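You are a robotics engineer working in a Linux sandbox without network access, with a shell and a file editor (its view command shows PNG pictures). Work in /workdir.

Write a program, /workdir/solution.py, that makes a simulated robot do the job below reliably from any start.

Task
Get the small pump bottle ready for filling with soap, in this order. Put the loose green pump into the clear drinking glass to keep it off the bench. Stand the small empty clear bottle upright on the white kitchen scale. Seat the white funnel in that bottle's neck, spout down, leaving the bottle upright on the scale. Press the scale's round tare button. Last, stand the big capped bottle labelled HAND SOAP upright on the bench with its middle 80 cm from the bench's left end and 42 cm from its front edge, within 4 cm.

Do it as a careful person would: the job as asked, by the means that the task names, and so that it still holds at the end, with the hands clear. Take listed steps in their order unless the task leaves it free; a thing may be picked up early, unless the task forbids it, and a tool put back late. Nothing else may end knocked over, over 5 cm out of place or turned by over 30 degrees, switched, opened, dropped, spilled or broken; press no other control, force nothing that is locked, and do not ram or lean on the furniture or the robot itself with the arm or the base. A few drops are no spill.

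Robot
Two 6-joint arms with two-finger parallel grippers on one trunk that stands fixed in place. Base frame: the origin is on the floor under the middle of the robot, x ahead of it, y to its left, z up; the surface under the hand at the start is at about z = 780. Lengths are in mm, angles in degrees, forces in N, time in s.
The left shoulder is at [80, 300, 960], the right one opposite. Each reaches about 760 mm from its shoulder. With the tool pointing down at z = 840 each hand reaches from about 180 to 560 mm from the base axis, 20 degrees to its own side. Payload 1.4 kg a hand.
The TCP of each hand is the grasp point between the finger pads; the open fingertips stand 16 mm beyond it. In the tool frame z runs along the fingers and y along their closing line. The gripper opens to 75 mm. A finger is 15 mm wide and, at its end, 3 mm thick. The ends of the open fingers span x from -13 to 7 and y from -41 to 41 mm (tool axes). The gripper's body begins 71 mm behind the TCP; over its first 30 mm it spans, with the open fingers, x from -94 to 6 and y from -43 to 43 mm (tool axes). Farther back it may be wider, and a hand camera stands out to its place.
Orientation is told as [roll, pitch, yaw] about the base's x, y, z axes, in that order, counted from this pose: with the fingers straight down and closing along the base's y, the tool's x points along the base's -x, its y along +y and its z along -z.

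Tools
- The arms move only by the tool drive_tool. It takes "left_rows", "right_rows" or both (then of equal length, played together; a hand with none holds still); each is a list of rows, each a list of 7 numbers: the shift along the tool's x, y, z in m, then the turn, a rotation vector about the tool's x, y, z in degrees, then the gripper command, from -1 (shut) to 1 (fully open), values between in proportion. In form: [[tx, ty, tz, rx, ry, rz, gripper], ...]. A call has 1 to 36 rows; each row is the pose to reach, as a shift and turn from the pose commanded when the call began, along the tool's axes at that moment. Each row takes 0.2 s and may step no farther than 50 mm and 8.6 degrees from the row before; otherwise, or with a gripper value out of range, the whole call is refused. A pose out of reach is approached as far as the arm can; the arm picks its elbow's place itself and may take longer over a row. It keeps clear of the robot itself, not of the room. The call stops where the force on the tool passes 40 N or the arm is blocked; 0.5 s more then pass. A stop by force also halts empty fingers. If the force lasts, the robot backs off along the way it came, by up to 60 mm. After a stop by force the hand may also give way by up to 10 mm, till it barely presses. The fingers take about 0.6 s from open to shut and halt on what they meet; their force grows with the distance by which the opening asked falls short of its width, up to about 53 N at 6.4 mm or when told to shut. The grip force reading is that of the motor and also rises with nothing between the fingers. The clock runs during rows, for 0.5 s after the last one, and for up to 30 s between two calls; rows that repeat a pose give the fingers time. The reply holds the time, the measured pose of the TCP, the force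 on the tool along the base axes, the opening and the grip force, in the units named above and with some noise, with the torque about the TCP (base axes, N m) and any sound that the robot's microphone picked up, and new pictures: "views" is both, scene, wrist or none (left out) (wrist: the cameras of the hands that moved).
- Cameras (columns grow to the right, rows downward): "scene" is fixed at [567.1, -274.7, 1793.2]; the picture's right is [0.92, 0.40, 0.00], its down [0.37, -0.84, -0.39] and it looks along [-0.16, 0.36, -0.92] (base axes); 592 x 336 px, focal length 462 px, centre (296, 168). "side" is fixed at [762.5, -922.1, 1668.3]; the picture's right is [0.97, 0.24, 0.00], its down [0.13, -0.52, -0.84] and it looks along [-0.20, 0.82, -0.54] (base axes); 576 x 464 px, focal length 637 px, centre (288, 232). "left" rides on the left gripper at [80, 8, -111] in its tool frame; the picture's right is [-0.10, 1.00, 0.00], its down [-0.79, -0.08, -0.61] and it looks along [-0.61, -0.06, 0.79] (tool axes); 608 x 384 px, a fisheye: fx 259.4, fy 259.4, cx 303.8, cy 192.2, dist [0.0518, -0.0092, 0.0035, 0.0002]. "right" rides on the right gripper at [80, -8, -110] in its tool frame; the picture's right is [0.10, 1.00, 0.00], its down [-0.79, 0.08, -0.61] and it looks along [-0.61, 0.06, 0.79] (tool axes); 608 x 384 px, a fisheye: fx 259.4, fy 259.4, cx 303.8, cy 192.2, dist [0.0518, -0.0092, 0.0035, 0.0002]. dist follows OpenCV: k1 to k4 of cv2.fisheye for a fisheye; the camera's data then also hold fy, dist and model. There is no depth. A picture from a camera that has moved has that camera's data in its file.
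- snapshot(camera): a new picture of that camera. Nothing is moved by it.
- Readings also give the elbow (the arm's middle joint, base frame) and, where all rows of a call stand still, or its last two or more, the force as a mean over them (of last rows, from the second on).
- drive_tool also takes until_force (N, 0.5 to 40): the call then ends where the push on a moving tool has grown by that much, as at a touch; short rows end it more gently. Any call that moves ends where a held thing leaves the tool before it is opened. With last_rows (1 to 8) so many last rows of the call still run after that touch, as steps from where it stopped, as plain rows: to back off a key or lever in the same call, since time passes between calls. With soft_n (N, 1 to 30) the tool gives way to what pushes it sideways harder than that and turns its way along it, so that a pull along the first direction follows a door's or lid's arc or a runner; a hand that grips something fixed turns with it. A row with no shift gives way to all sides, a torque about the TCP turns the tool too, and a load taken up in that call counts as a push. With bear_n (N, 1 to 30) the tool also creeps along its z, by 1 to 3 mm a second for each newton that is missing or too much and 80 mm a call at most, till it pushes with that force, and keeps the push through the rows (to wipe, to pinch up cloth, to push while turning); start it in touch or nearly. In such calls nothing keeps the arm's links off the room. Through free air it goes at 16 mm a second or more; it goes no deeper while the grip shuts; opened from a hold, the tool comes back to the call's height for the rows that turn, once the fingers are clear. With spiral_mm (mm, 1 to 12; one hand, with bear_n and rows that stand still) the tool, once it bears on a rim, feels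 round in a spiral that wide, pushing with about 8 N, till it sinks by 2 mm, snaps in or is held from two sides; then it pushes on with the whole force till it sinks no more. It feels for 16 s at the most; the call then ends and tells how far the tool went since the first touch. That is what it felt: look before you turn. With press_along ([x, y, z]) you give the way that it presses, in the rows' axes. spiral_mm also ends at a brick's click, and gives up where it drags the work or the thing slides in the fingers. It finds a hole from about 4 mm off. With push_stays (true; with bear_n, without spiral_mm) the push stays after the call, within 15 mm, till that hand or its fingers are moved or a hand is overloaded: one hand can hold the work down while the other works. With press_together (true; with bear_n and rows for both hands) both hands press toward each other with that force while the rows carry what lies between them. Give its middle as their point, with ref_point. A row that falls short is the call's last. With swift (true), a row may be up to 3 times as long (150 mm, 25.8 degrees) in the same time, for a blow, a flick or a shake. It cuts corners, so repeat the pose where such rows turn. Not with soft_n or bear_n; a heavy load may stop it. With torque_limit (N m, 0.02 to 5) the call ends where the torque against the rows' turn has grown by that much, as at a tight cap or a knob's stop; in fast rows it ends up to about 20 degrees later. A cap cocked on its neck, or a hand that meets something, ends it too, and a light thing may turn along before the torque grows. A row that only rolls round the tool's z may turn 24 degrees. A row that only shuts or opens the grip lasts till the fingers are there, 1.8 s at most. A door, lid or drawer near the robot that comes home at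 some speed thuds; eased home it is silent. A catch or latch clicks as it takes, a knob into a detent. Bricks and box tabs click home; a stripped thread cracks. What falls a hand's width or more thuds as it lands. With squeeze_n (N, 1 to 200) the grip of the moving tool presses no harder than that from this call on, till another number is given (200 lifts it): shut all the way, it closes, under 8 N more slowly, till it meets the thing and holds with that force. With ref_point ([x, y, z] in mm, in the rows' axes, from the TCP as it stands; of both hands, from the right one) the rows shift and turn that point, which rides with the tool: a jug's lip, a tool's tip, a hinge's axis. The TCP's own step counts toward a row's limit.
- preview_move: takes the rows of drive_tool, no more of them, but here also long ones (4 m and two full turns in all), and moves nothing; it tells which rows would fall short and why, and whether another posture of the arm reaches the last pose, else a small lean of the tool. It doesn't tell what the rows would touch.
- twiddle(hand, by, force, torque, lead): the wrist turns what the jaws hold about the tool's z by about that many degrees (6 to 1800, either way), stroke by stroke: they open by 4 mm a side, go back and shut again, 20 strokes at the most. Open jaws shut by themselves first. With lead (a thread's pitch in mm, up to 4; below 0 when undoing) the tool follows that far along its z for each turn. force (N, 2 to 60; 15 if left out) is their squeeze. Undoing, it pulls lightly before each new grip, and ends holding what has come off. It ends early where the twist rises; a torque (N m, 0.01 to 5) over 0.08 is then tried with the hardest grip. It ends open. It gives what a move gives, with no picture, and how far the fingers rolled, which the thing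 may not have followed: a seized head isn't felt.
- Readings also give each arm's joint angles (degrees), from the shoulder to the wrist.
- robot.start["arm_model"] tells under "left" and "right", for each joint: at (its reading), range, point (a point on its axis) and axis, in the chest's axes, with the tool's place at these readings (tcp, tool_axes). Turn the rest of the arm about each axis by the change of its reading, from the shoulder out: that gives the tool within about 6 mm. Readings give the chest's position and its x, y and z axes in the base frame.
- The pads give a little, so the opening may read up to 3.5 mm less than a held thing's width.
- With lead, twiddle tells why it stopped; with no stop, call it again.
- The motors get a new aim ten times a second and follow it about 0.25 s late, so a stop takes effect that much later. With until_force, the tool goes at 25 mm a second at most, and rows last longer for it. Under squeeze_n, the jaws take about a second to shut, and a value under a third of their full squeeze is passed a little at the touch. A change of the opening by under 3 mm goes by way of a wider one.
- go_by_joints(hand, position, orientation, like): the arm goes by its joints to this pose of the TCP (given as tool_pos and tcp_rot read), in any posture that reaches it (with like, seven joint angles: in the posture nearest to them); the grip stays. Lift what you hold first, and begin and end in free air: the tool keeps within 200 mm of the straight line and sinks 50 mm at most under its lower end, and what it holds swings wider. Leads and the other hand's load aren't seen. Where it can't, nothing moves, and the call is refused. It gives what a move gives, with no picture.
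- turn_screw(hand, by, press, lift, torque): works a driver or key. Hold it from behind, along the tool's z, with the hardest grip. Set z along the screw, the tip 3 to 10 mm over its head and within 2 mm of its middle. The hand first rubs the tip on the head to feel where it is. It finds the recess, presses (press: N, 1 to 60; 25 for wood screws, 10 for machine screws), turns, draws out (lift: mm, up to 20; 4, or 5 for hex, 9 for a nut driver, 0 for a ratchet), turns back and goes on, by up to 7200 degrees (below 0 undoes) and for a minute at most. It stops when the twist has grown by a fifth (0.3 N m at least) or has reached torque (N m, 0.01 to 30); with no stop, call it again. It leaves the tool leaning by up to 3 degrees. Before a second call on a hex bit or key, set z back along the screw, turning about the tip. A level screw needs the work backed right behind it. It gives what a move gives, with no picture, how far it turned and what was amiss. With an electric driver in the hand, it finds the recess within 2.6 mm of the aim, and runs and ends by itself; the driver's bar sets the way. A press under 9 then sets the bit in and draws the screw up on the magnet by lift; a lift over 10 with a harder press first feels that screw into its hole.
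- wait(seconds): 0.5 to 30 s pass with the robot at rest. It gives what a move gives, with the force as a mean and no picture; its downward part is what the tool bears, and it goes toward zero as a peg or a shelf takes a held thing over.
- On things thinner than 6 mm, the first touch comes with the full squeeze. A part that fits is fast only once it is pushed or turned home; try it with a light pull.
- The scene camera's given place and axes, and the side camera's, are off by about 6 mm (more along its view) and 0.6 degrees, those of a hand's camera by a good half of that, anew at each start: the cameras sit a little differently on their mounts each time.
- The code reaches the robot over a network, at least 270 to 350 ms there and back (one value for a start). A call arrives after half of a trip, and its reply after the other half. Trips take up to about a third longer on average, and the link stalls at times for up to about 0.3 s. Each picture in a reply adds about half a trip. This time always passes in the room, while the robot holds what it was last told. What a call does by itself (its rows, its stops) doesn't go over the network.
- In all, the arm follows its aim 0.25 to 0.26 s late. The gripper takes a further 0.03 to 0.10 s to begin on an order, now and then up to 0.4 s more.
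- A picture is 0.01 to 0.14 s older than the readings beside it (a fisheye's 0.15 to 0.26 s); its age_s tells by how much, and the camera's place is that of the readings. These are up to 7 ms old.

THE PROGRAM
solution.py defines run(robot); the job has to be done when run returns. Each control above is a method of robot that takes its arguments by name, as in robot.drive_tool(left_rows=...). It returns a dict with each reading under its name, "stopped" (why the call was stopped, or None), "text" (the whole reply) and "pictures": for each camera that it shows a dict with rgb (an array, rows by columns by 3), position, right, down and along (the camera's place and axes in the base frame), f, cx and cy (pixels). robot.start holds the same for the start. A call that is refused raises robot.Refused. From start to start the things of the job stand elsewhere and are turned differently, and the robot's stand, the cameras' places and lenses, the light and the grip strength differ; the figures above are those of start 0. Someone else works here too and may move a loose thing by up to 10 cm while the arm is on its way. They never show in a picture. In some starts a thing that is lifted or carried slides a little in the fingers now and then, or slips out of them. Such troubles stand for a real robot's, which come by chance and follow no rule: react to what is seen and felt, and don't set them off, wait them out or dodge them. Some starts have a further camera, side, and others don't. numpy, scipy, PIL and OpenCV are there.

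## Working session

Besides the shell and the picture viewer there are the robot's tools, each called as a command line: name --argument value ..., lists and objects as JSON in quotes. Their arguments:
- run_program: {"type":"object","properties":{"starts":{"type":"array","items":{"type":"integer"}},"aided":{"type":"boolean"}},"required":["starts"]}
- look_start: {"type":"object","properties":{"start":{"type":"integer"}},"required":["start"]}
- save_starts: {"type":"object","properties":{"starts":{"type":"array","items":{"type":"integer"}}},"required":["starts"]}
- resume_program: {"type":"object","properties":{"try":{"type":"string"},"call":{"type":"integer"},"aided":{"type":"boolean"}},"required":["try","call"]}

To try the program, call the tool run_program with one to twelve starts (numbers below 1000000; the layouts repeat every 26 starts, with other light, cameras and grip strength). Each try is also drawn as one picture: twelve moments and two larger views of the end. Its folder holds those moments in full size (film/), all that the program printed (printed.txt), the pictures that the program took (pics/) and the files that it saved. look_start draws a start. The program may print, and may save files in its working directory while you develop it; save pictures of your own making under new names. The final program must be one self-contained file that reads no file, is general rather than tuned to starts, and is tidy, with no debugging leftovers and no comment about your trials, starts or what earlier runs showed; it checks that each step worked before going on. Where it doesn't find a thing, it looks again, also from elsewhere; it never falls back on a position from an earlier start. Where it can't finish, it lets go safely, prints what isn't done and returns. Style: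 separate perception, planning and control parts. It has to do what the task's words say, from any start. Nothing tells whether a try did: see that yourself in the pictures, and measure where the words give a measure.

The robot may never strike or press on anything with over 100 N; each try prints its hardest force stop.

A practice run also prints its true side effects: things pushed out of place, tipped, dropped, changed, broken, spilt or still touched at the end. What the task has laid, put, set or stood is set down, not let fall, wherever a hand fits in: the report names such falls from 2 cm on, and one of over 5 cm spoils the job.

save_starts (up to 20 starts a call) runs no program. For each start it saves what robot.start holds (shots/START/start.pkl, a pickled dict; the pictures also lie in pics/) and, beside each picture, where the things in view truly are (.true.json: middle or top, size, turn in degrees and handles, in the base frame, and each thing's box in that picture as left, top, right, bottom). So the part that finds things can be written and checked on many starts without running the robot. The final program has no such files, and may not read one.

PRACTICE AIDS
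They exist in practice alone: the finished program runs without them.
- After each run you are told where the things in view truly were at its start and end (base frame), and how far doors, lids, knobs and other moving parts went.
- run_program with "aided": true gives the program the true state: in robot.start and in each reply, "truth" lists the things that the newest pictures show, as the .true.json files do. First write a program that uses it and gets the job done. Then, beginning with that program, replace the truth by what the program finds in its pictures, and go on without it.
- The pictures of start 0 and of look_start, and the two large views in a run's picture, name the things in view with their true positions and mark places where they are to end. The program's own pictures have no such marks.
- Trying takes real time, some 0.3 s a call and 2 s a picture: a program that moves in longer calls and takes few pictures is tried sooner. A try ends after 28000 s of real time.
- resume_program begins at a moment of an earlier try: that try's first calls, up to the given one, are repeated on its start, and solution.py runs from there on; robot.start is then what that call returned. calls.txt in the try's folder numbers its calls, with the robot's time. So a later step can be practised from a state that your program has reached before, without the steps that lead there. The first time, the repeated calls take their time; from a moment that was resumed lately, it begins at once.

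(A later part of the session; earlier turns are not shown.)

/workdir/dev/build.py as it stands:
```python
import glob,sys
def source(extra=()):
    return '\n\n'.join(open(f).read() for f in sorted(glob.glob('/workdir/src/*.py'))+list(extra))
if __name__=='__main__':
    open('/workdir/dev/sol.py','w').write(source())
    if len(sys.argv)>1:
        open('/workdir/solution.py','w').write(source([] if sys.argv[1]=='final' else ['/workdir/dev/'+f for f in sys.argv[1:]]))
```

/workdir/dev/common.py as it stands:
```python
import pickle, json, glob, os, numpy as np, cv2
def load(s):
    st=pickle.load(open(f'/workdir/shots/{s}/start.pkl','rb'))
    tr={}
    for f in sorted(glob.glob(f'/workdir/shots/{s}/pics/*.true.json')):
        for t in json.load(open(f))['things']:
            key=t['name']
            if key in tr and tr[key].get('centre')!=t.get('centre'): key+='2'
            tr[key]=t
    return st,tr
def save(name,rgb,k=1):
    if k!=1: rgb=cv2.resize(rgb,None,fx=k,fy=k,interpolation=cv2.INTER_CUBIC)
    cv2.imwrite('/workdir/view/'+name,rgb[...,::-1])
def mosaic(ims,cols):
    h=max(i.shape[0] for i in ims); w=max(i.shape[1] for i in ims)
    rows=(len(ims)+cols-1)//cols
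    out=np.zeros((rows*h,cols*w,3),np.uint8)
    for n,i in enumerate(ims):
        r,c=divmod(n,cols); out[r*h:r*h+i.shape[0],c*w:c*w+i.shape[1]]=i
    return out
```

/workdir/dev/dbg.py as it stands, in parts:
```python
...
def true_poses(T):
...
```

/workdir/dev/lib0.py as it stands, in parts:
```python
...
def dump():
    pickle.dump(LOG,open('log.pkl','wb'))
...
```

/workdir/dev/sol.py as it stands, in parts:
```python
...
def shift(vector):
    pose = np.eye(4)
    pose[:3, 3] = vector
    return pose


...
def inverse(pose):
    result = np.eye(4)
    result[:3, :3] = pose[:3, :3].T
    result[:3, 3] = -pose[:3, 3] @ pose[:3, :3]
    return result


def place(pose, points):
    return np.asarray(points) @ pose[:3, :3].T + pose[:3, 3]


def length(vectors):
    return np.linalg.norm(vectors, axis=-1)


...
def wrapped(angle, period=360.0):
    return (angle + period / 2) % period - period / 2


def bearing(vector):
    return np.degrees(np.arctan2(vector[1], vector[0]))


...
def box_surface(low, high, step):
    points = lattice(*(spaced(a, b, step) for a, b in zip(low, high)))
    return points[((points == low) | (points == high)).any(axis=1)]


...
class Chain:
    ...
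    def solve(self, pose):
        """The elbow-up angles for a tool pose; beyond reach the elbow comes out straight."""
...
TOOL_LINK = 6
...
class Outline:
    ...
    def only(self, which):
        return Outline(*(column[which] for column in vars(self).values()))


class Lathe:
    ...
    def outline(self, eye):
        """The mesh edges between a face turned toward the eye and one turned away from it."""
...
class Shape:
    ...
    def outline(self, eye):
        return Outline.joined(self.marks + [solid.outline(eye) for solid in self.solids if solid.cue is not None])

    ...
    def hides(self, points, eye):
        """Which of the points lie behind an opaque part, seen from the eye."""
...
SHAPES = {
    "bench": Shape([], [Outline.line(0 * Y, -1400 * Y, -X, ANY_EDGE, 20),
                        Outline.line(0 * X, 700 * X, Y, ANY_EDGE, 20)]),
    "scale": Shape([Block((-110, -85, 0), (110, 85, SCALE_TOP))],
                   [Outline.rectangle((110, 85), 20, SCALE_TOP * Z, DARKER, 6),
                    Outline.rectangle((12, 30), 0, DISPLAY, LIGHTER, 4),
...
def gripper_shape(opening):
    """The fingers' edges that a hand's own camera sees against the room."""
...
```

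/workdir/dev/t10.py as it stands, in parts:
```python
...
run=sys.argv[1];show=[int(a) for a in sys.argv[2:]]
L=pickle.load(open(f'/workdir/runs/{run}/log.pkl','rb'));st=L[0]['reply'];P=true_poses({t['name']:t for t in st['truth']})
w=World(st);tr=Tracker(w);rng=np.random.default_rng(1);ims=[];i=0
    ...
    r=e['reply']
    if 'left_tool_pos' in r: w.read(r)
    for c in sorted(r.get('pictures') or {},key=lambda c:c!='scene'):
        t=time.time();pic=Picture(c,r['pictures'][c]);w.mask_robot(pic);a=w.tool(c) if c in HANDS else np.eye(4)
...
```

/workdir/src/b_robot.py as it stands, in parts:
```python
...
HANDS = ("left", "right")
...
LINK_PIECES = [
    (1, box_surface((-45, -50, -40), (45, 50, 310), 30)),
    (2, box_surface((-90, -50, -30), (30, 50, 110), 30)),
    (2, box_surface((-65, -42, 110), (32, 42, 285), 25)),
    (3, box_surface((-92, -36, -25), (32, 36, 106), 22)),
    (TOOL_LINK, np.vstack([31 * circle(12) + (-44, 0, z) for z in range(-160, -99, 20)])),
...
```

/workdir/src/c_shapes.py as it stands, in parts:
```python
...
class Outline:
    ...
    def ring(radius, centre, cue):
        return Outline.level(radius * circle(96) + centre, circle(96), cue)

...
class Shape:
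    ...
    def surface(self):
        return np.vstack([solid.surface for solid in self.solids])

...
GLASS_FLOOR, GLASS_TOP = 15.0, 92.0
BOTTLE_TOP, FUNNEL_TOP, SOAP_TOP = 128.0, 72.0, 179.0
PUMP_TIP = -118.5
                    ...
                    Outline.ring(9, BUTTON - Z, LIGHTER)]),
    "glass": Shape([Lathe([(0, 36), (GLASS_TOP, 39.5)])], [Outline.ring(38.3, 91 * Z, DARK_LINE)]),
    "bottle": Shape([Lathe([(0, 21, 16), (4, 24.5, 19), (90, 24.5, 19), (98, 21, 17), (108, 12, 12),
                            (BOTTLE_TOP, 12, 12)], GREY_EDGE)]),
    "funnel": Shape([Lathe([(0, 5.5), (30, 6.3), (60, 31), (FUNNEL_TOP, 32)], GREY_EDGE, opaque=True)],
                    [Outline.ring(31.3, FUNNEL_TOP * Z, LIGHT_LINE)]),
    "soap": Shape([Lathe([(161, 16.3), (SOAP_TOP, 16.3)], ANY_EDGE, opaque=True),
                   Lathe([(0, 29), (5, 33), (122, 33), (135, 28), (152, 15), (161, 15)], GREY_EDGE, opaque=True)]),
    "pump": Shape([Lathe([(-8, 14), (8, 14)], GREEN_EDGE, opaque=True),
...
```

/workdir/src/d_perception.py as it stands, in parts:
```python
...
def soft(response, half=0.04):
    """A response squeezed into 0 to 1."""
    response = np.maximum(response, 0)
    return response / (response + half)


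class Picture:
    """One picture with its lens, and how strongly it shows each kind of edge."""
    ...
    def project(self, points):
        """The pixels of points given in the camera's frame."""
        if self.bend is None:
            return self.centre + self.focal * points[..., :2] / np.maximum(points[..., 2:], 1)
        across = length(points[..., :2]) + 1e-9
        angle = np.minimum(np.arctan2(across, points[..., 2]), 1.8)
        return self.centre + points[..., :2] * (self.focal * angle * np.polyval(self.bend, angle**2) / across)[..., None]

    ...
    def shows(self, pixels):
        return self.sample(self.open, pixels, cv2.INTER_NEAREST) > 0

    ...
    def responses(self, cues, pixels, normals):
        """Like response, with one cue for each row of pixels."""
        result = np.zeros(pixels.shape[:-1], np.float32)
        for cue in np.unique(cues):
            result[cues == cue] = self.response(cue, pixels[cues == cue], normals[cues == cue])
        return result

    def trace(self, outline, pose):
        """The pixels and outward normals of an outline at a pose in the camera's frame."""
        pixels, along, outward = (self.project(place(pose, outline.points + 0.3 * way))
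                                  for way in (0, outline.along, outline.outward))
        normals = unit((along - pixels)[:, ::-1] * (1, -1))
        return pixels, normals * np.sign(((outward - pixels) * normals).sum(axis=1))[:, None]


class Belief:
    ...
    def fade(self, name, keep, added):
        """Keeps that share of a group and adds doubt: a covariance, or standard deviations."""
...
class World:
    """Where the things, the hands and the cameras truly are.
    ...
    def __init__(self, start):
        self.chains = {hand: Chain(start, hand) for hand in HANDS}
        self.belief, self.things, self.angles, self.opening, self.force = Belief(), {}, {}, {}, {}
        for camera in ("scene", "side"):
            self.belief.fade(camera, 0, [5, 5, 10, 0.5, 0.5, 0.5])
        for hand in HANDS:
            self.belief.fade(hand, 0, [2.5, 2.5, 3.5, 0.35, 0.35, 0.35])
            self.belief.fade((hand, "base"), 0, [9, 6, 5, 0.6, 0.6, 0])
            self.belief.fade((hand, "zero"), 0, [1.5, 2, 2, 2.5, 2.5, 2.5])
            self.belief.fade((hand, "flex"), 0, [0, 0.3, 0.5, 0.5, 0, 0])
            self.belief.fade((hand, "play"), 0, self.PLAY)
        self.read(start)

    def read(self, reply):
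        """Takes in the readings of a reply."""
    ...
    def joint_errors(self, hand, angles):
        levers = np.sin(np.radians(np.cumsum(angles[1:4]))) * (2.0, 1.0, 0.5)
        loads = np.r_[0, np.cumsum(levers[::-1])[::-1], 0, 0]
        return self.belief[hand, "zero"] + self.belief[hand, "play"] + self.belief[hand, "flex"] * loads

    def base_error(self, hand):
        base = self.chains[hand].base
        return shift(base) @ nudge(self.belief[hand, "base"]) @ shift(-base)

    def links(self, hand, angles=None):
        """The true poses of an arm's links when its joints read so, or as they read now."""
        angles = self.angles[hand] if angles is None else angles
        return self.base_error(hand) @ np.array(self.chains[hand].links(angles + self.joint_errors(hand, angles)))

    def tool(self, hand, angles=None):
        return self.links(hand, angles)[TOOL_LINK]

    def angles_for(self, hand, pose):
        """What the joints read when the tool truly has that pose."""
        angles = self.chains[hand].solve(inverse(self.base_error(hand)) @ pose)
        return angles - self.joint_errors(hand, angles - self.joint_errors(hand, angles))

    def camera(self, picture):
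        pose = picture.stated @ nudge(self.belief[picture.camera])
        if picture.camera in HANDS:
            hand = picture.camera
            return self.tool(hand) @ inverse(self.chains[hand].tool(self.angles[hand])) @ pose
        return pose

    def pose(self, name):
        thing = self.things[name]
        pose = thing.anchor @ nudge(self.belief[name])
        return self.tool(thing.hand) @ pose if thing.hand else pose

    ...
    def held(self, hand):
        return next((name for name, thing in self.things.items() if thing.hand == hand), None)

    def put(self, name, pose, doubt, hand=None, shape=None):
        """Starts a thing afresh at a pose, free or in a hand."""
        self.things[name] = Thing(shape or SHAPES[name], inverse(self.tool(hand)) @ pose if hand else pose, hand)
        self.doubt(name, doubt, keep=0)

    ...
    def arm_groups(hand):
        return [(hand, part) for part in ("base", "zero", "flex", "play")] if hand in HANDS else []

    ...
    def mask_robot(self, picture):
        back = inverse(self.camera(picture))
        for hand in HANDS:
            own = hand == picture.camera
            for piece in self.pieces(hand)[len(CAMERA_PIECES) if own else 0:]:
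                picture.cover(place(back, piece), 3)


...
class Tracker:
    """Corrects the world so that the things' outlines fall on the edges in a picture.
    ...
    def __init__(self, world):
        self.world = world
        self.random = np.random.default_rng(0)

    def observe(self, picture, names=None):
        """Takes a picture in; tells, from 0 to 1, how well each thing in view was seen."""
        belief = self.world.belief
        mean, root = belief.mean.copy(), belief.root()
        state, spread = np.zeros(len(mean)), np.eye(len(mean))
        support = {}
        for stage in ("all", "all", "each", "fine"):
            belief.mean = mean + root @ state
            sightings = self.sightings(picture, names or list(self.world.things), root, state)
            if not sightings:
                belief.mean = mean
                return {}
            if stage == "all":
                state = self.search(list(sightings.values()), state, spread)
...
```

View /workdir/view/a.png

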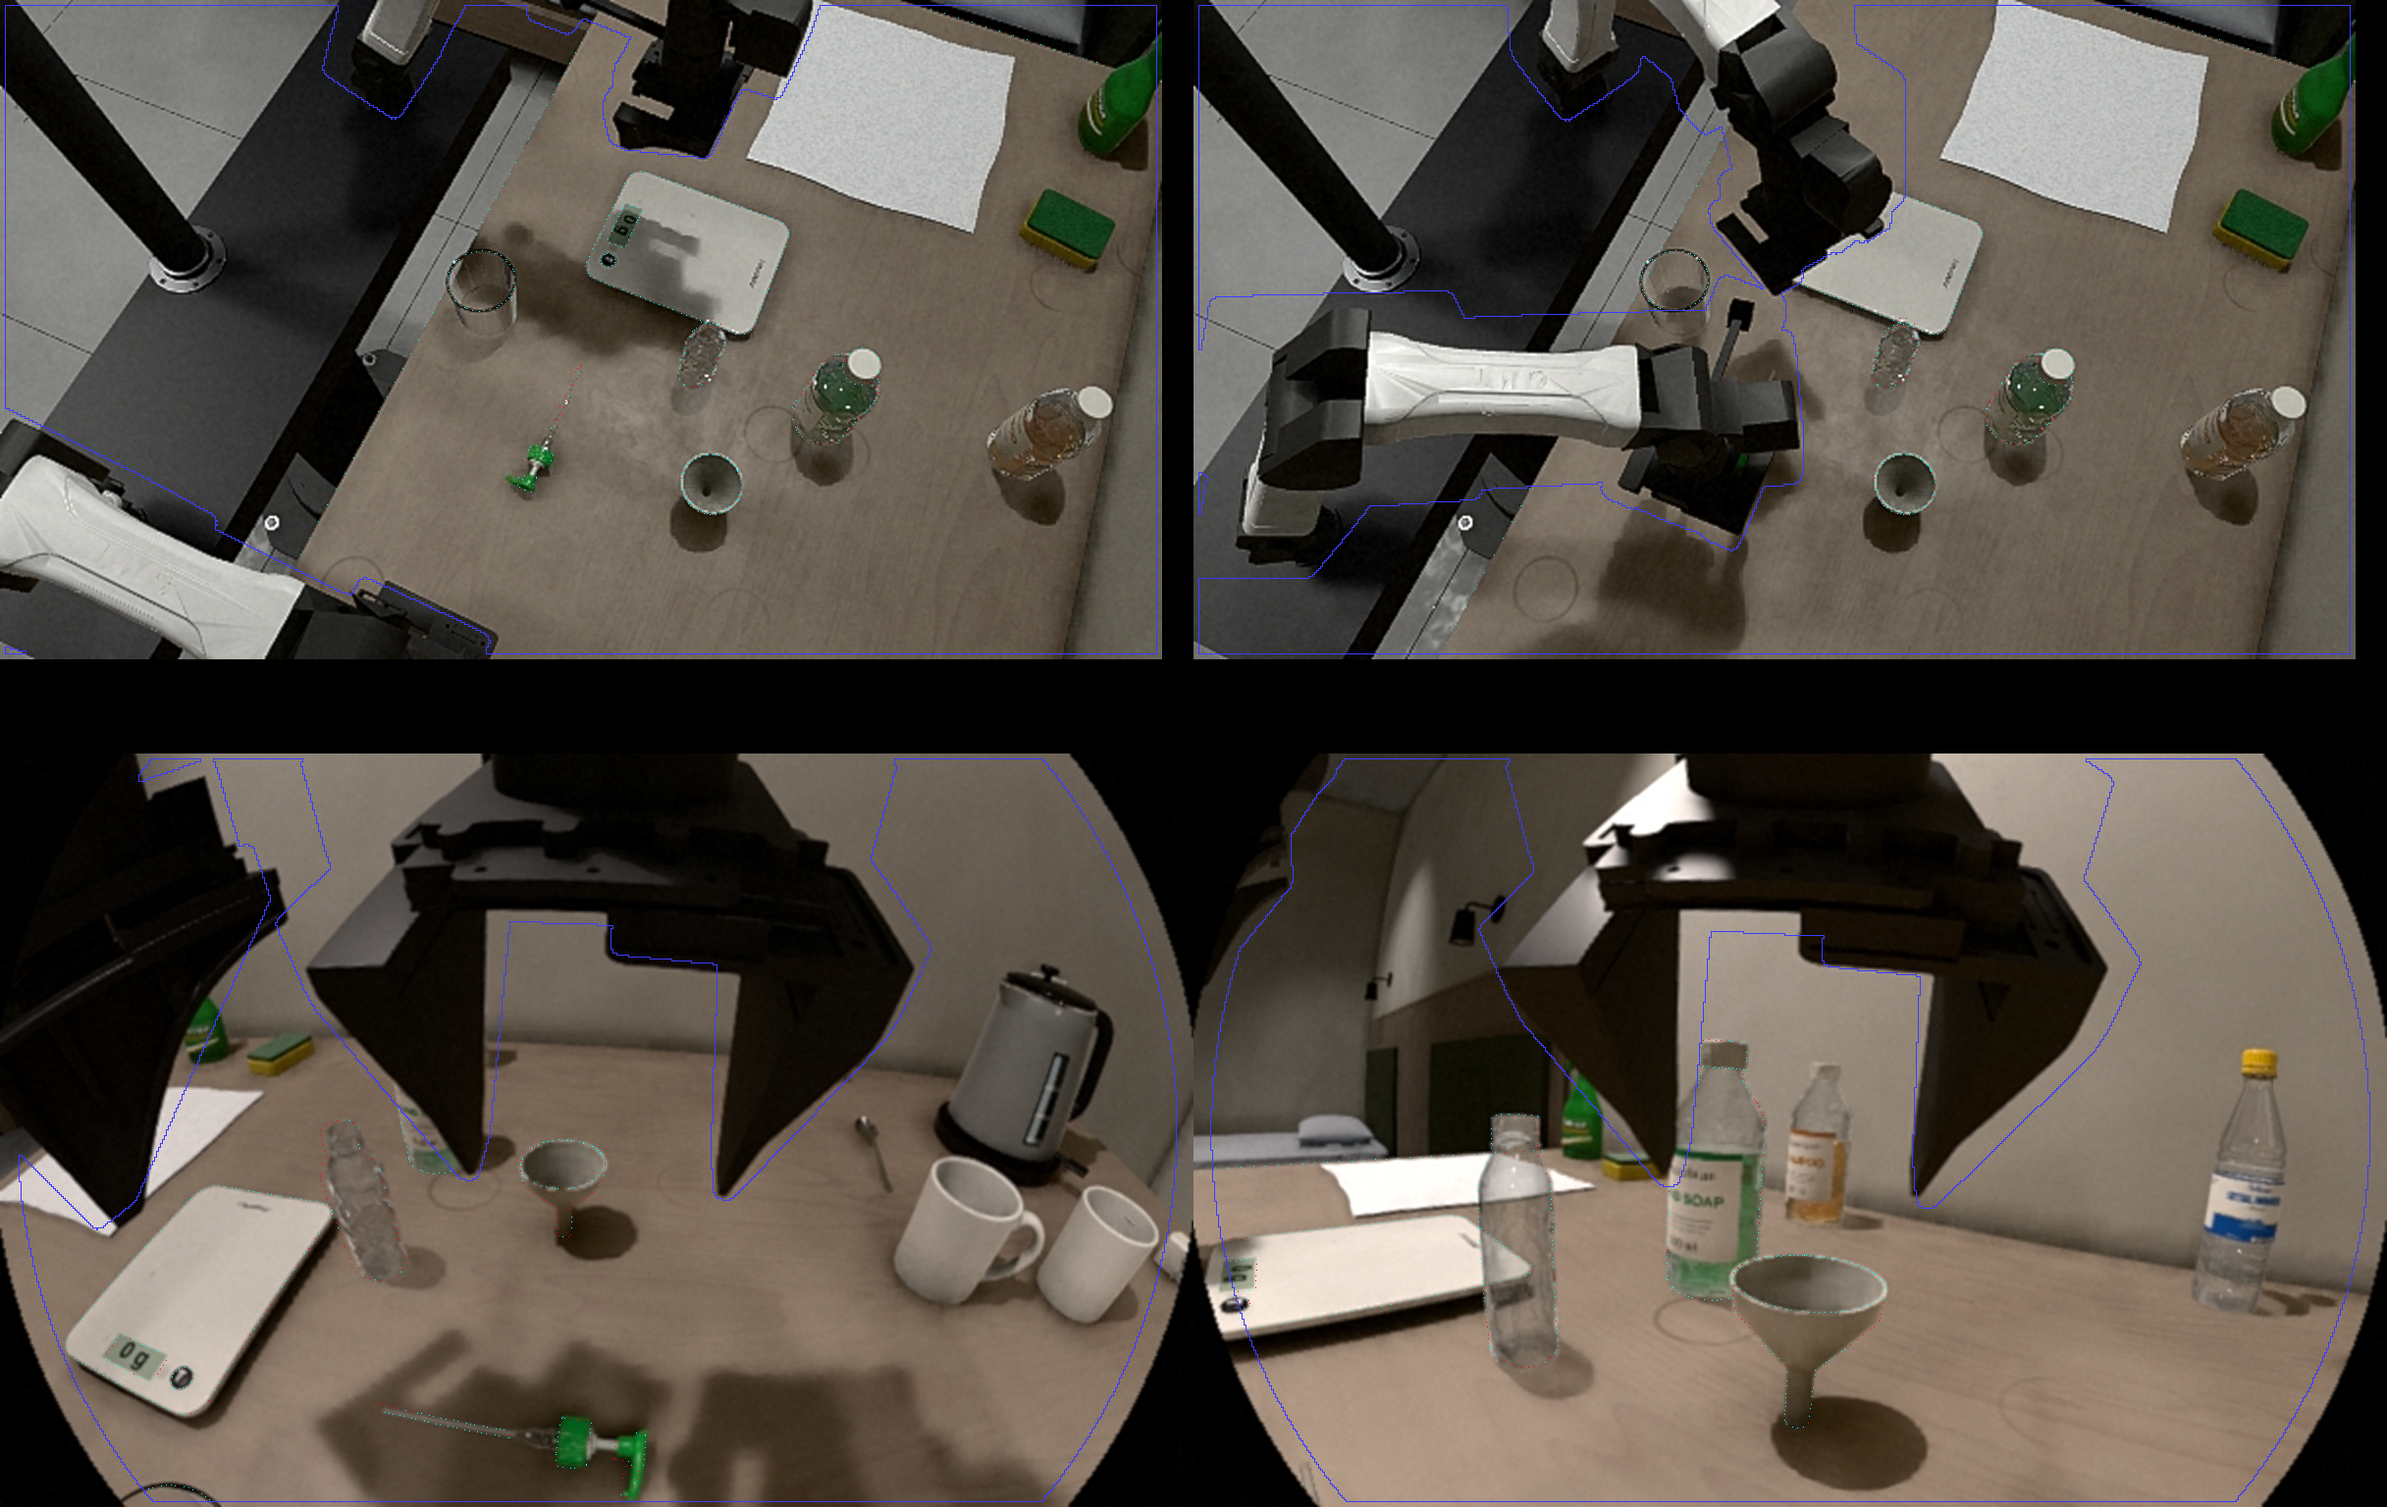

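```bash
cd /workdir/src; python - <<'E'
import re
s=open('d_perception.py').read()
s=s.replace('''        self.random = np.random.default_rng(0)

''','''        self.random = np.random.default_rng(0)
        self.mounted = set()

    def prepare(self, camera, data):
        """A picture with the robot masked; a hand's camera is first aligned on its own fingers."""
        world, picture = self.world, Picture(camera, data)
        if camera in HANDS and camera not in self.mounted and not world.held(camera):
            world.put("fingers", world.tool(camera), [0.2] * 6, camera, gripper_shape(world.opening[camera]))
            if self.observe(picture, ["fingers"]).get("fingers", 0) > 0.7:
                self.mounted.add(camera)
            del world.things["fingers"]
        world.mask_robot(picture)
        return picture

''')
open('d_perception.py','w').write(s)
s=open('b_robot.py').read()
s=s.replace('''    (1, box_surface((-45, -50, -40), (45, 50, 310), 30)),
    (2, box_surface((-90, -50, -30), (30, 50, 110), 30)),
    (2, box_surface((-65, -42, 110), (32, 42, 285), 25)),
''','''    (1, box_surface((-35, -40, -35), (35, 40, 299), 30)),
    (2, box_surface((-85, -45, -30), (32, 45, 80), 30)),
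    (2, box_surface((-70, -34, 80), (0, 34, 190), 25)),
    (2, box_surface((-45, -36, 190), (32, 36, 284), 25)),
''')
open('b_robot.py','w').write(s)
E
cd ../dev; python build.py; cat > t11.py <<'E'
from dbg import *
import sys
out=[]
for run in sys.argv[1:]:
    L=pickle.load(open(f'/workdir/runs/{run}/log.pkl','rb'));st=L[0]['reply'];P=true_poses({t['name']:t for t in st['truth']})
    w=World(st);tr=Tracker(w);i=0
    for n,p in P.items(): w.put(n,p,[.4,.4,.3,.1,.1,.3] if n!='pump' else [1,1,1,3,15,1])
    for e in L:
        r=e['reply']
        if 'left_tool_pos' in r: w.read(r)
        for c in sorted(r.get('pictures') or {},key=lambda c:c!='scene'):
            if c not in HANDS: continue
            m=c in tr.mounted
            pic=tr.prepare(c,r['pictures'][c])
            if not m: print(c,c in tr.mounted,w.belief[c])
            s=tr.observe(pic)
            if s.get('scale',0)>.7: out.append((c,r['pictures'][c],pic.open,w.camera(pic),{n:w.pose(n) for n in P}))
    for k in w.belief.slots: 
        if k[0] in HANDS or k in HANDS or k=='pump': print(k,w.belief[k],end=' ')
    print()
pickle.dump(out,open('posed.pkl','wb'));print(len(out))
E
export OMP_NUM_THREADS=1; python t11.py 004_start0 005_start3 005_start8 005_start13
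cat > t12.py <<'E'
from dbg import *
D=pickle.load(open('posed.pkl','rb'));o=np.arange(-6,6.01,.25);A={}
for c,data,op,cam,P in D:
    pic=Picture(c,data);pic.open=op
    for n in ('bottle','funnel','soap','pump','scale','glass'):
        if n not in P: continue
        rel=inverse(cam)@P[n];eye=inverse(rel)[:3,3]
        if length(eye)>420: continue
        ol=SHAPES[n].outline(eye);ol=ol.only(~SHAPES[n].hides(ol.points,eye));px,nr=pic.trace(ol,rel);k=pic.shows(px);ol=ol.only(k);nr=nr[k]
        if not k.any(): continue
        q=pic.project(place(rel,ol.points[:,None]+ol.outward[:,None]*o[:,None]));R=soft(pic.responses(ol.cues,q,nr[:,None]),.1)
        for p,cu,r,u in zip(ol.points,ol.cues,R,ol.outward):
            if n=='scale': key=(n,int(cu),round(p[2]),int(round(bearing(u)/90)*90)%360)
            else: key=(n,int(cu),int(p[2]//(6 if n!='soap' else 10)*(6 if n!='soap' else 10)) if p[2]>-36 else -99,int(round(u[2]*.7)))
            if n=='bottle' and 10<p[2]<85:
                A.setdefault(('az',int(abs(wrapped(bearing(u),180))//10*10)),[]).append(r)
            A.setdefault(key,[]).append(r)
last=None
for k in sorted(A):
    m=np.mean(A[k],0)
    if k[0]!=last: print('\n',k[0]);last=k[0]
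    if len(A[k])>15: print(k[1:],'%.2f(%.2f)'%(o[m.argmax()],m.max()),end='; ')
E
python t12.py
```

```text
right True [-1.  -2.6 -5.4  0.2 -0.  -0.1]
left True [ 1.1  0.9 -5.2  0.   0.1  0.1]
left [ 1.2  1.6 -5.4  0.4  0.   0.1] ('left', 'base') [ 0.6 -1.5  2.9  0.1 -0.8  0. ] ('left', 'zero') [ 0.   0.2  0.3 -0.2 -0.   2.6] ('left', 'flex') [-0.   0.   0.1  0.1  0.  -0. ] ('left', 'play') [ 0.1  0.   0.   0.  -0.1 -0.1] right [-0.3 -1.7 -8.1  0.  -0.1 -0.2] ('right', 'base') [-6.4 -4.9  0.1 -0.3 -1.1  0. ] ('right', 'zero') [ 0.2  0.3 -0.3 -1.9 -0.5  1.1] ('right', 'flex') [-0.   0.   0.6 -0.3 -0.   0. ] ('right', 'play') [-0.2  0.1 -0.  -0.2  0.1 -0. ] pump [-0.2  0.3 -1.3 -0.2  0.2  3.6] 
right True [ 0.2 -3.9 -2.6  0.2  0.1  0. ]
left True [-1.2  2.2  0.  -0.  -0.1 -0.1]
left [-1.1  2.2 -1.2 -0.2 -0.1 -0.1] ('left', 'base') [-23.5   0.    3.    0.3  -0.5   0. ] ('left', 'zero') [ 0.6 -0.2  0.1 -5.3  1.7 -0. ] ('left', 'flex') [-0.   0.1  0.1  0.1 -0.   0. ] ('left', 'play') [-0.  0.  0.  0. -0.  0.] right [ 0.5 -3.7 -4.7 -0.1  0.   0.1] ('right', 'base') [ 9.  -1.5 -1.4 -0.2 -0.7 -0. ] ('right', 'zero') [ 0.6  0.2 -0.1  2.3  2.2  4.3] ('right', 'flex') [ 0.   0.   0.4  0.3  0.  -0. ] ('right', 'play') [-0.  0.  0. -0. -0. -0.] pump [ 0.1  0.1  0.1 -3.   0.3 -4.7] 
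right True [ 0.   0.5  2.4  0.1 -0.  -0.1]
left True [ 1.8 -3.1 -4.7  0.2  0.1  0. ]
left [ 1.9 -2.7 -5.6  0.2 -0.  -0.1] ('left', 'base') [-18.5  -1.    4.4   0.3  -0.1  -0. ] ('left', 'zero') [ 0.2 -0.8 -0.  -4.1 -0.2 -2.5] ('left', 'flex') [-0.   0.1  0.3  0.1  0.   0. ] ('left', 'play') [ 0.  0. -0.  0. -0. -0.] right [ 1.   0.9  0.8 -0.2 -0.3 -0.3] ('right', 'base') [ 1.4 -4.2 -1.2 -0.2 -0.4 -0. ] ('right', 'zero') [-0.4 -0.1 -0.3  0.2 -1.7  0.7] ('right', 'flex') [ 0.   0.1  0.4  0.5 -0.   0. ] ('right', 'play') [ 0. -0.  0. -0. -0. -0.] pump [ 0.1  0.5 -0.7 -1.8  0.2 -3.5] 
right True [ 0.3 -4.1  2.6  0.3 -0.  -0.1]
left True [-0.6 -0.5  4.7  0.1 -0.   0.1]
left [-0.8 -0.4  4.1  0.1  0.1  0.1] ('left', 'base') [13.4  0.3 -0.3  0.3 -1.2 -0. ] ('left', 'zero') [0.1 0.9 0.1 3.2 0.4 0.5] ('left', 'flex') [-0.  -0.   0.3  0.1 -0.  -0. ] ('left', 'play') [ 0. -0. -0.  0. -0. -0.] right [ 0.5 -3.8  0.9  0.1 -0.1 -0.2] ('right', 'base') [ 7.7  0.  -0.8 -0.2 -0.4  0. ] ('right', 'zero') [ 0.4 -0.1  0.5  1.2  1.  -1.5] ('right', 'flex') [ 0.  -0.   0.1  0.4  0.  -0. ] ('right', 'play') [ 0. -0. -0.  0.  0.  0.] pump [-0.  -0.  -0.2 -4.2  0.4 -4.7] 
116

 az
(0,) -0.25(0.39); (10,) -0.25(0.41); (20,) 0.25(0.43); (30,) 0.00(0.45); (40,) 0.00(0.46); (50,) 0.00(0.47); (60,) 0.25(0.43); (70,) 0.75(0.39); (80,) 0.25(0.43); 
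 bottle
(5, 0, -1) 0.50(0.37); (5, 0, 0) 0.25(0.39); (5, 6, 0) 0.25(0.44); (5, 12, 0) 0.25(0.44); (5, 18, 0) 0.50(0.43); (5, 24, 0) 0.50(0.41); (5, 30, 0) 0.75(0.42); (5, 36, 0) 0.50(0.45); (5, 42, 0) 0.25(0.49); (5, 48, 0) 0.00(0.46); (5, 54, 0) 0.00(0.41); (5, 60, 0) -0.25(0.39); (5, 66, 0) -0.25(0.38); (5, 72, 0) -0.50(0.41); (5, 78, 0) 0.00(0.43); (5, 84, 0) 0.00(0.43); (5, 90, 0) 0.25(0.39); (5, 96, 0) 1.00(0.40); (5, 102, 0) 1.50(0.40); (5, 108, 0) 1.50(0.36); (5, 114, 0) 0.00(0.46); (5, 120, 0) -0.25(0.46); (5, 126, 0) -0.75(0.41); (5, 126, 1) -0.25(0.38); 
 funnel
(3, 72, 0) 0.50(0.68); (5, 0, -1) -0.50(0.37); (5, 0, 0) -0.50(0.46); (5, 6, 0) 0.00(0.46); (5, 12, 0) 0.00(0.43); (5, 18, 0) 0.00(0.39); (5, 24, 0) 0.00(0.29); (5, 30, 0) 3.00(0.27); (5, 36, 0) -0.25(0.28); (5, 42, 0) -0.50(0.29); (5, 48, 0) -6.00(0.35); (5, 54, 0) -6.00(0.46); (5, 60, 0) -5.25(0.43); (5, 66, 0) 0.50(0.53); (5, 72, 0) 1.25(0.56); (5, 72, 1) 1.25(0.51); 
 glass
(2, 90, 0) 0.25(0.77); 
 pump
(0, -99, -1) 1.00(0.05); (0, -99, 0) -0.75(0.12); (0, -99, 1) -1.50(0.31); (6, -12, -1) 0.50(0.63); (6, -12, 0) -0.50(0.69); (6, -6, 0) 0.25(0.74); (6, 0, 0) -0.25(0.71); (6, 6, 0) -2.00(0.61); (6, 6, 1) -3.50(0.62); (6, 18, -1) -0.75(0.55); (6, 18, 0) -1.00(0.47); (6, 24, -1) -1.50(0.70); (6, 24, 0) 0.00(0.60); (6, 30, -1) 1.25(0.66); (6, 30, 0) 1.25(0.48); (6, 30, 1) 2.75(0.71); (6, 36, 0) 0.75(0.53); (6, 36, 1) -1.50(0.60); 
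 scale
(0, 18, 0) -0.25(0.66); (0, 18, 90) 0.00(0.67); (0, 18, 180) 0.50(0.74); (0, 18, 270) -0.25(0.70); (1, 18, 0) 0.50(0.52); (1, 18, 90) 0.00(0.46); (1, 18, 180) -1.00(0.53); (1, 18, 270) -0.25(0.42); (1, 20, 0) 0.50(0.75); (1, 20, 90) 0.25(0.79); (1, 20, 180) 0.00(0.80); (1, 20, 270) -0.25(0.80); 
 soap
(4, 160, -1) 0.00(0.52); (4, 160, 0) -0.25(0.57); (4, 170, 0) 0.00(0.48); (4, 170, 1) -2.50(0.61); (5, 0, -1) -0.50(0.61); (5, 0, 0) 1.00(0.53); (5, 10, 0) 0.50(0.54); (5, 20, 0) -0.25(0.52); (5, 30, 0) 0.25(0.49); (5, 40, 0) 0.00(0.48); (5, 50, 0) 0.25(0.50); (5, 60, 0) 0.25(0.55); (5, 70, 0) 0.25(0.54); (5, 80, 0) -0.50(0.49); (5, 90, 0) 1.25(0.58); (5, 100, 0) -0.25(0.54); (5, 110, 0) 0.50(0.41); (5, 120, 0) 0.00(0.32); (5, 130, 0) -1.75(0.32); (5, 140, 0) -0.50(0.37); (5, 150, 0) 0.00(0.22); (5, 160, 1) -1.25(0.54); 
```

```bash
cd /workdir/src; python - <<'E'
s=open('d_perception.py').read()
s=s.replace('[9, 6, 5, 0.6, 0.6, 0])','[14, 6, 5, 0.5, 0.8, 0])\n            self.belief.fade((hand, "tool"), 0, [2, 2, 2])')
s=s.replace('''        return self.base_error(hand) @ np.array(self.chains[hand].links(angles + self.joint_errors(hand, angles)))
''','''        links = self.base_error(hand) @ np.array(self.chains[hand].links(angles + self.joint_errors(hand, angles)))
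        links[TOOL_LINK] = links[TOOL_LINK] @ shift(self.belief[hand, "tool"])
        return links
''')
s=s.replace('solve(inverse(self.base_error(hand)) @ pose)','solve(inverse(self.base_error(hand)) @ pose @ shift(-self.belief[hand, "tool"]))')
s=s.replace('("base", "zero", "flex", "play")','("base", "zero", "flex", "play", "tool")')
open('d_perception.py','w').write(s)
s=open('c_shapes.py').read()
s=s.replace('''[(0, 21, 16), (4, 24.5, 19), (90, 24.5, 19), (98, 21, 17), (108, 12, 12),
                            (BOTTLE_TOP, 12, 12)]''','''[(0, 21, 16), (4, 24.5, 19.5), (92, 24.3, 19.2), (100, 20.5, 17), (108, 14, 13.5),
                            (114, 12, 12), (BOTTLE_TOP, 11.6, 11.6)]''')
s=s.replace('(FUNNEL_TOP, 32)]','(FUNNEL_TOP, 32.4)]').replace('ring(31.3,','ring(31.6,').replace('72.0, 179.0','72.0, 177.0').replace('(135, 28)','(135, 26.5)').replace('ring(38.3','ring(38.5')
open('c_shapes.py','w').write(s)
E
cd ../dev; python build.py; export OMP_NUM_THREADS=1; sed -i "s/if k\[0\] in HANDS or k in HANDS or k=='pump'/if k[1]=='tool' or k in HANDS or k=='pump'/" t11.py; python t11.py 004_start0 005_start3 005_start8 005_start13; python t12.py
cat >> dbg.py <<'E'
def crop(pic,cam,pose,shape,size=400,pad=1.25):
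    rel=inverse(cam)@pose;eye=inverse(rel)[:3,3];ol=shape.outline(eye);ol=ol.only(~shape.hides(ol.points,eye));px,_=pic.trace(ol,rel)
    c=(px.max(0)+px.min(0))/2;k=size/(np.ptp(px,axis=0).max()*pad+6)*(-1 if pic.camera in HANDS else 1)
    M=np.array([[k,0,size/2-k*c[0]],[0,k,size/2-k*c[1]]]);im=cv2.warpAffine(pic.rgb.astype(np.uint8),M,(size,size),flags=cv2.INTER_CUBIC)
    for p in px*k+M[:,2]:
        u=p.round().astype(int)
        if 0<=u.min() and u.max()<size: im[u[1]:u[1]+2,u[0]:u[0]+2]=(255,0,255)
    return im
E
cat > t13.py <<'E'
from dbg import *
D=pickle.load(open('posed.pkl','rb'));ims=[]
for n in ('pump','funnel','bottle'):
    c=[]
    for cam,data,op,C,P in D:
        if n not in P: continue
        pic=Picture(cam,data);pic.open=op;rel=inverse(C)@P[n]
        if pic.shows(pic.project(place(rel,SHAPES[n].surface()))).mean()>.9: c.append((length(rel[:3,3]),len(c),crop(pic,C,P[n],SHAPES[n] if n!='pump' else Shape(SHAPES[n].solids[:3]),330)))
    c.sort();ims+=[c[i][2] for i in (0,1,2,6,12)]
save('a.png',mosaic(ims,5))
E
python t13.py
```

```text
right True [-1.  -2.6 -5.4  0.2 -0.  -0.1]
left True [ 1.1  0.9 -5.2  0.   0.1  0.1]
left [ 1.2  1.5 -5.3  0.3  0.   0.1] ('left', 'tool') [-0.3 -1.1 -0.7] right [-1.  -2.7 -6.1  0.   0.  -0. ] ('right', 'tool') [ 0.8  2.6 -2.7] pump [-0.3  0.4 -1.1 -0.3  0.2  2.8] 
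right True [ 0.2 -3.9 -2.6  0.2  0.1  0. ]
left True [-1.2  2.2  0.  -0.  -0.1 -0.1]
left [-1.2  2.  -0.4 -0.2 -0.1 -0.1] ('left', 'tool') [ 0.8  1.  -1.5] right [ 0.3 -4.1 -3.3 -0.1  0.1  0.1] ('right', 'tool') [ 0.9  0.3 -3. ] pump [ 0.1  0.2  0.1 -3.2  0.3 -4.9] 
right True [ 0.   0.5  2.4  0.1 -0.  -0.1]
left True [ 1.8 -3.1 -4.7  0.2  0.1  0. ]
left [ 1.9 -3.1 -5.   0.1 -0.  -0.1] ('left', 'tool') [-0.2 -0.  -1.6] right [ 0.6  0.2  1.9 -0.2 -0.3 -0.2] ('right', 'tool') [-0.6  0.8 -2.4] pump [-0.1  0.1 -1.3 -0.6  0.4 -5.6] 
right True [ 0.3 -4.1  2.6  0.3 -0.  -0.1]
left True [-0.6 -0.5  4.7  0.1 -0.   0.1]
left [-0.8 -0.5  4.5  0.1  0.1  0.2] ('left', 'tool') [ 0.4  0.7 -1. ] right [ 0.4 -4.2  2.2  0.1 -0.1 -0.2] ('right', 'tool') [ 0.4 -0.6 -2.2] pump [-0.   0.  -0.2 -4.3  0.3 -4.8] 
116

 az
(0,) -0.25(0.39); (10,) -0.25(0.41); (20,) 0.25(0.43); (30,) 0.00(0.45); (40,) 0.00(0.46); (50,) -0.25(0.47); (60,) 0.00(0.44); (70,) 0.50(0.39); (80,) 0.00(0.44); 
 bottle
(5, 0, -1) 0.50(0.37); (5, 0, 0) 0.25(0.39); (5, 6, 0) 0.00(0.44); (5, 12, 0) 0.25(0.44); (5, 18, 0) 0.50(0.43); (5, 24, 0) 0.25(0.42); (5, 30, 0) 0.50(0.42); (5, 36, 0) 0.50(0.46); (5, 42, 0) 0.25(0.51); (5, 48, 0) 0.00(0.47); (5, 54, 0) 0.00(0.41); (5, 60, 0) -0.50(0.39); (5, 66, 0) -0.25(0.39); (5, 72, 0) -0.50(0.42); (5, 78, 0) -0.25(0.43); (5, 84, 0) 0.00(0.43); (5, 90, 0) 0.00(0.40); (5, 96, 0) 0.25(0.40); (5, 102, 0) 0.25(0.42); (5, 108, 0) 0.25(0.40); (5, 114, 0) 0.00(0.46); (5, 120, 0) 0.00(0.46); (5, 126, 0) -0.50(0.42); (5, 126, 1) 0.00(0.38); 
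 funnel
(3, 72, 0) 0.25(0.70); (5, 0, -1) -0.50(0.36); (5, 0, 0) -0.50(0.47); (5, 6, 0) 0.00(0.46); (5, 12, 0) 0.00(0.43); (5, 18, 0) 0.00(0.39); (5, 24, 0) 0.25(0.29); (5, 30, 0) 3.50(0.26); (5, 36, 0) 0.00(0.28); (5, 42, 0) -0.25(0.29); (5, 48, 0) -6.00(0.37); (5, 54, 0) -6.00(0.48); (5, 60, 0) -5.00(0.44); (5, 66, 0) 0.50(0.55); (5, 72, 0) 0.75(0.58); (5, 72, 1) 0.75(0.52); 
 glass
(2, 90, 0) 0.25(0.77); 
 pump
(0, -99, -1) -5.00(0.05); (0, -99, 0) -0.75(0.12); (0, -99, 1) -0.75(0.30); (6, -12, -1) 0.25(0.63); (6, -12, 0) -0.50(0.69); (6, -6, 0) 0.25(0.74); (6, 0, 0) -0.25(0.72); (6, 6, 0) -1.75(0.63); (6, 6, 1) -3.00(0.62); (6, 18, -1) -1.25(0.57); (6, 18, 0) -1.00(0.49); (6, 24, -1) -1.75(0.72); (6, 24, 0) 0.00(0.59); (6, 30, -1) 0.50(0.64); (6, 30, 0) 1.75(0.46); (6, 30, 1) 3.25(0.71); (6, 36, 0) 1.00(0.52); (6, 36, 1) -1.00(0.62); 
 scale
(0, 18, 0) -0.25(0.65); (0, 18, 90) 0.00(0.67); (0, 18, 180) 0.50(0.74); (0, 18, 270) -0.25(0.70); (1, 18, 0) 0.50(0.52); (1, 18, 90) 0.00(0.46); (1, 18, 180) -1.00(0.53); (1, 18, 270) -0.25(0.42); (1, 20, 0) 0.25(0.75); (1, 20, 90) 0.25(0.79); (1, 20, 180) 0.00(0.80); (1, 20, 270) -0.25(0.80); 
 soap
(4, 160, -1) 0.00(0.53); (4, 160, 0) 0.00(0.57); (4, 170, 1) 0.50(0.58); (5, 0, -1) -0.25(0.60); (5, 0, 0) 1.00(0.53); (5, 10, 0) 0.25(0.55); (5, 20, 0) -0.25(0.52); (5, 30, 0) 0.25(0.50); (5, 40, 0) 0.00(0.49); (5, 50, 0) 0.25(0.50); (5, 60, 0) 0.00(0.55); (5, 70, 0) 0.25(0.55); (5, 80, 0) 0.25(0.50); (5, 90, 0) 1.00(0.59); (5, 100, 0) 0.00(0.54); (5, 110, 0) 0.75(0.40); (5, 120, 0) -0.25(0.33); (5, 130, 0) -0.75(0.33); (5, 140, 0) 0.00(0.38); (5, 150, 0) 0.00(0.22); (5, 160, 1) -1.00(0.54); 
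```

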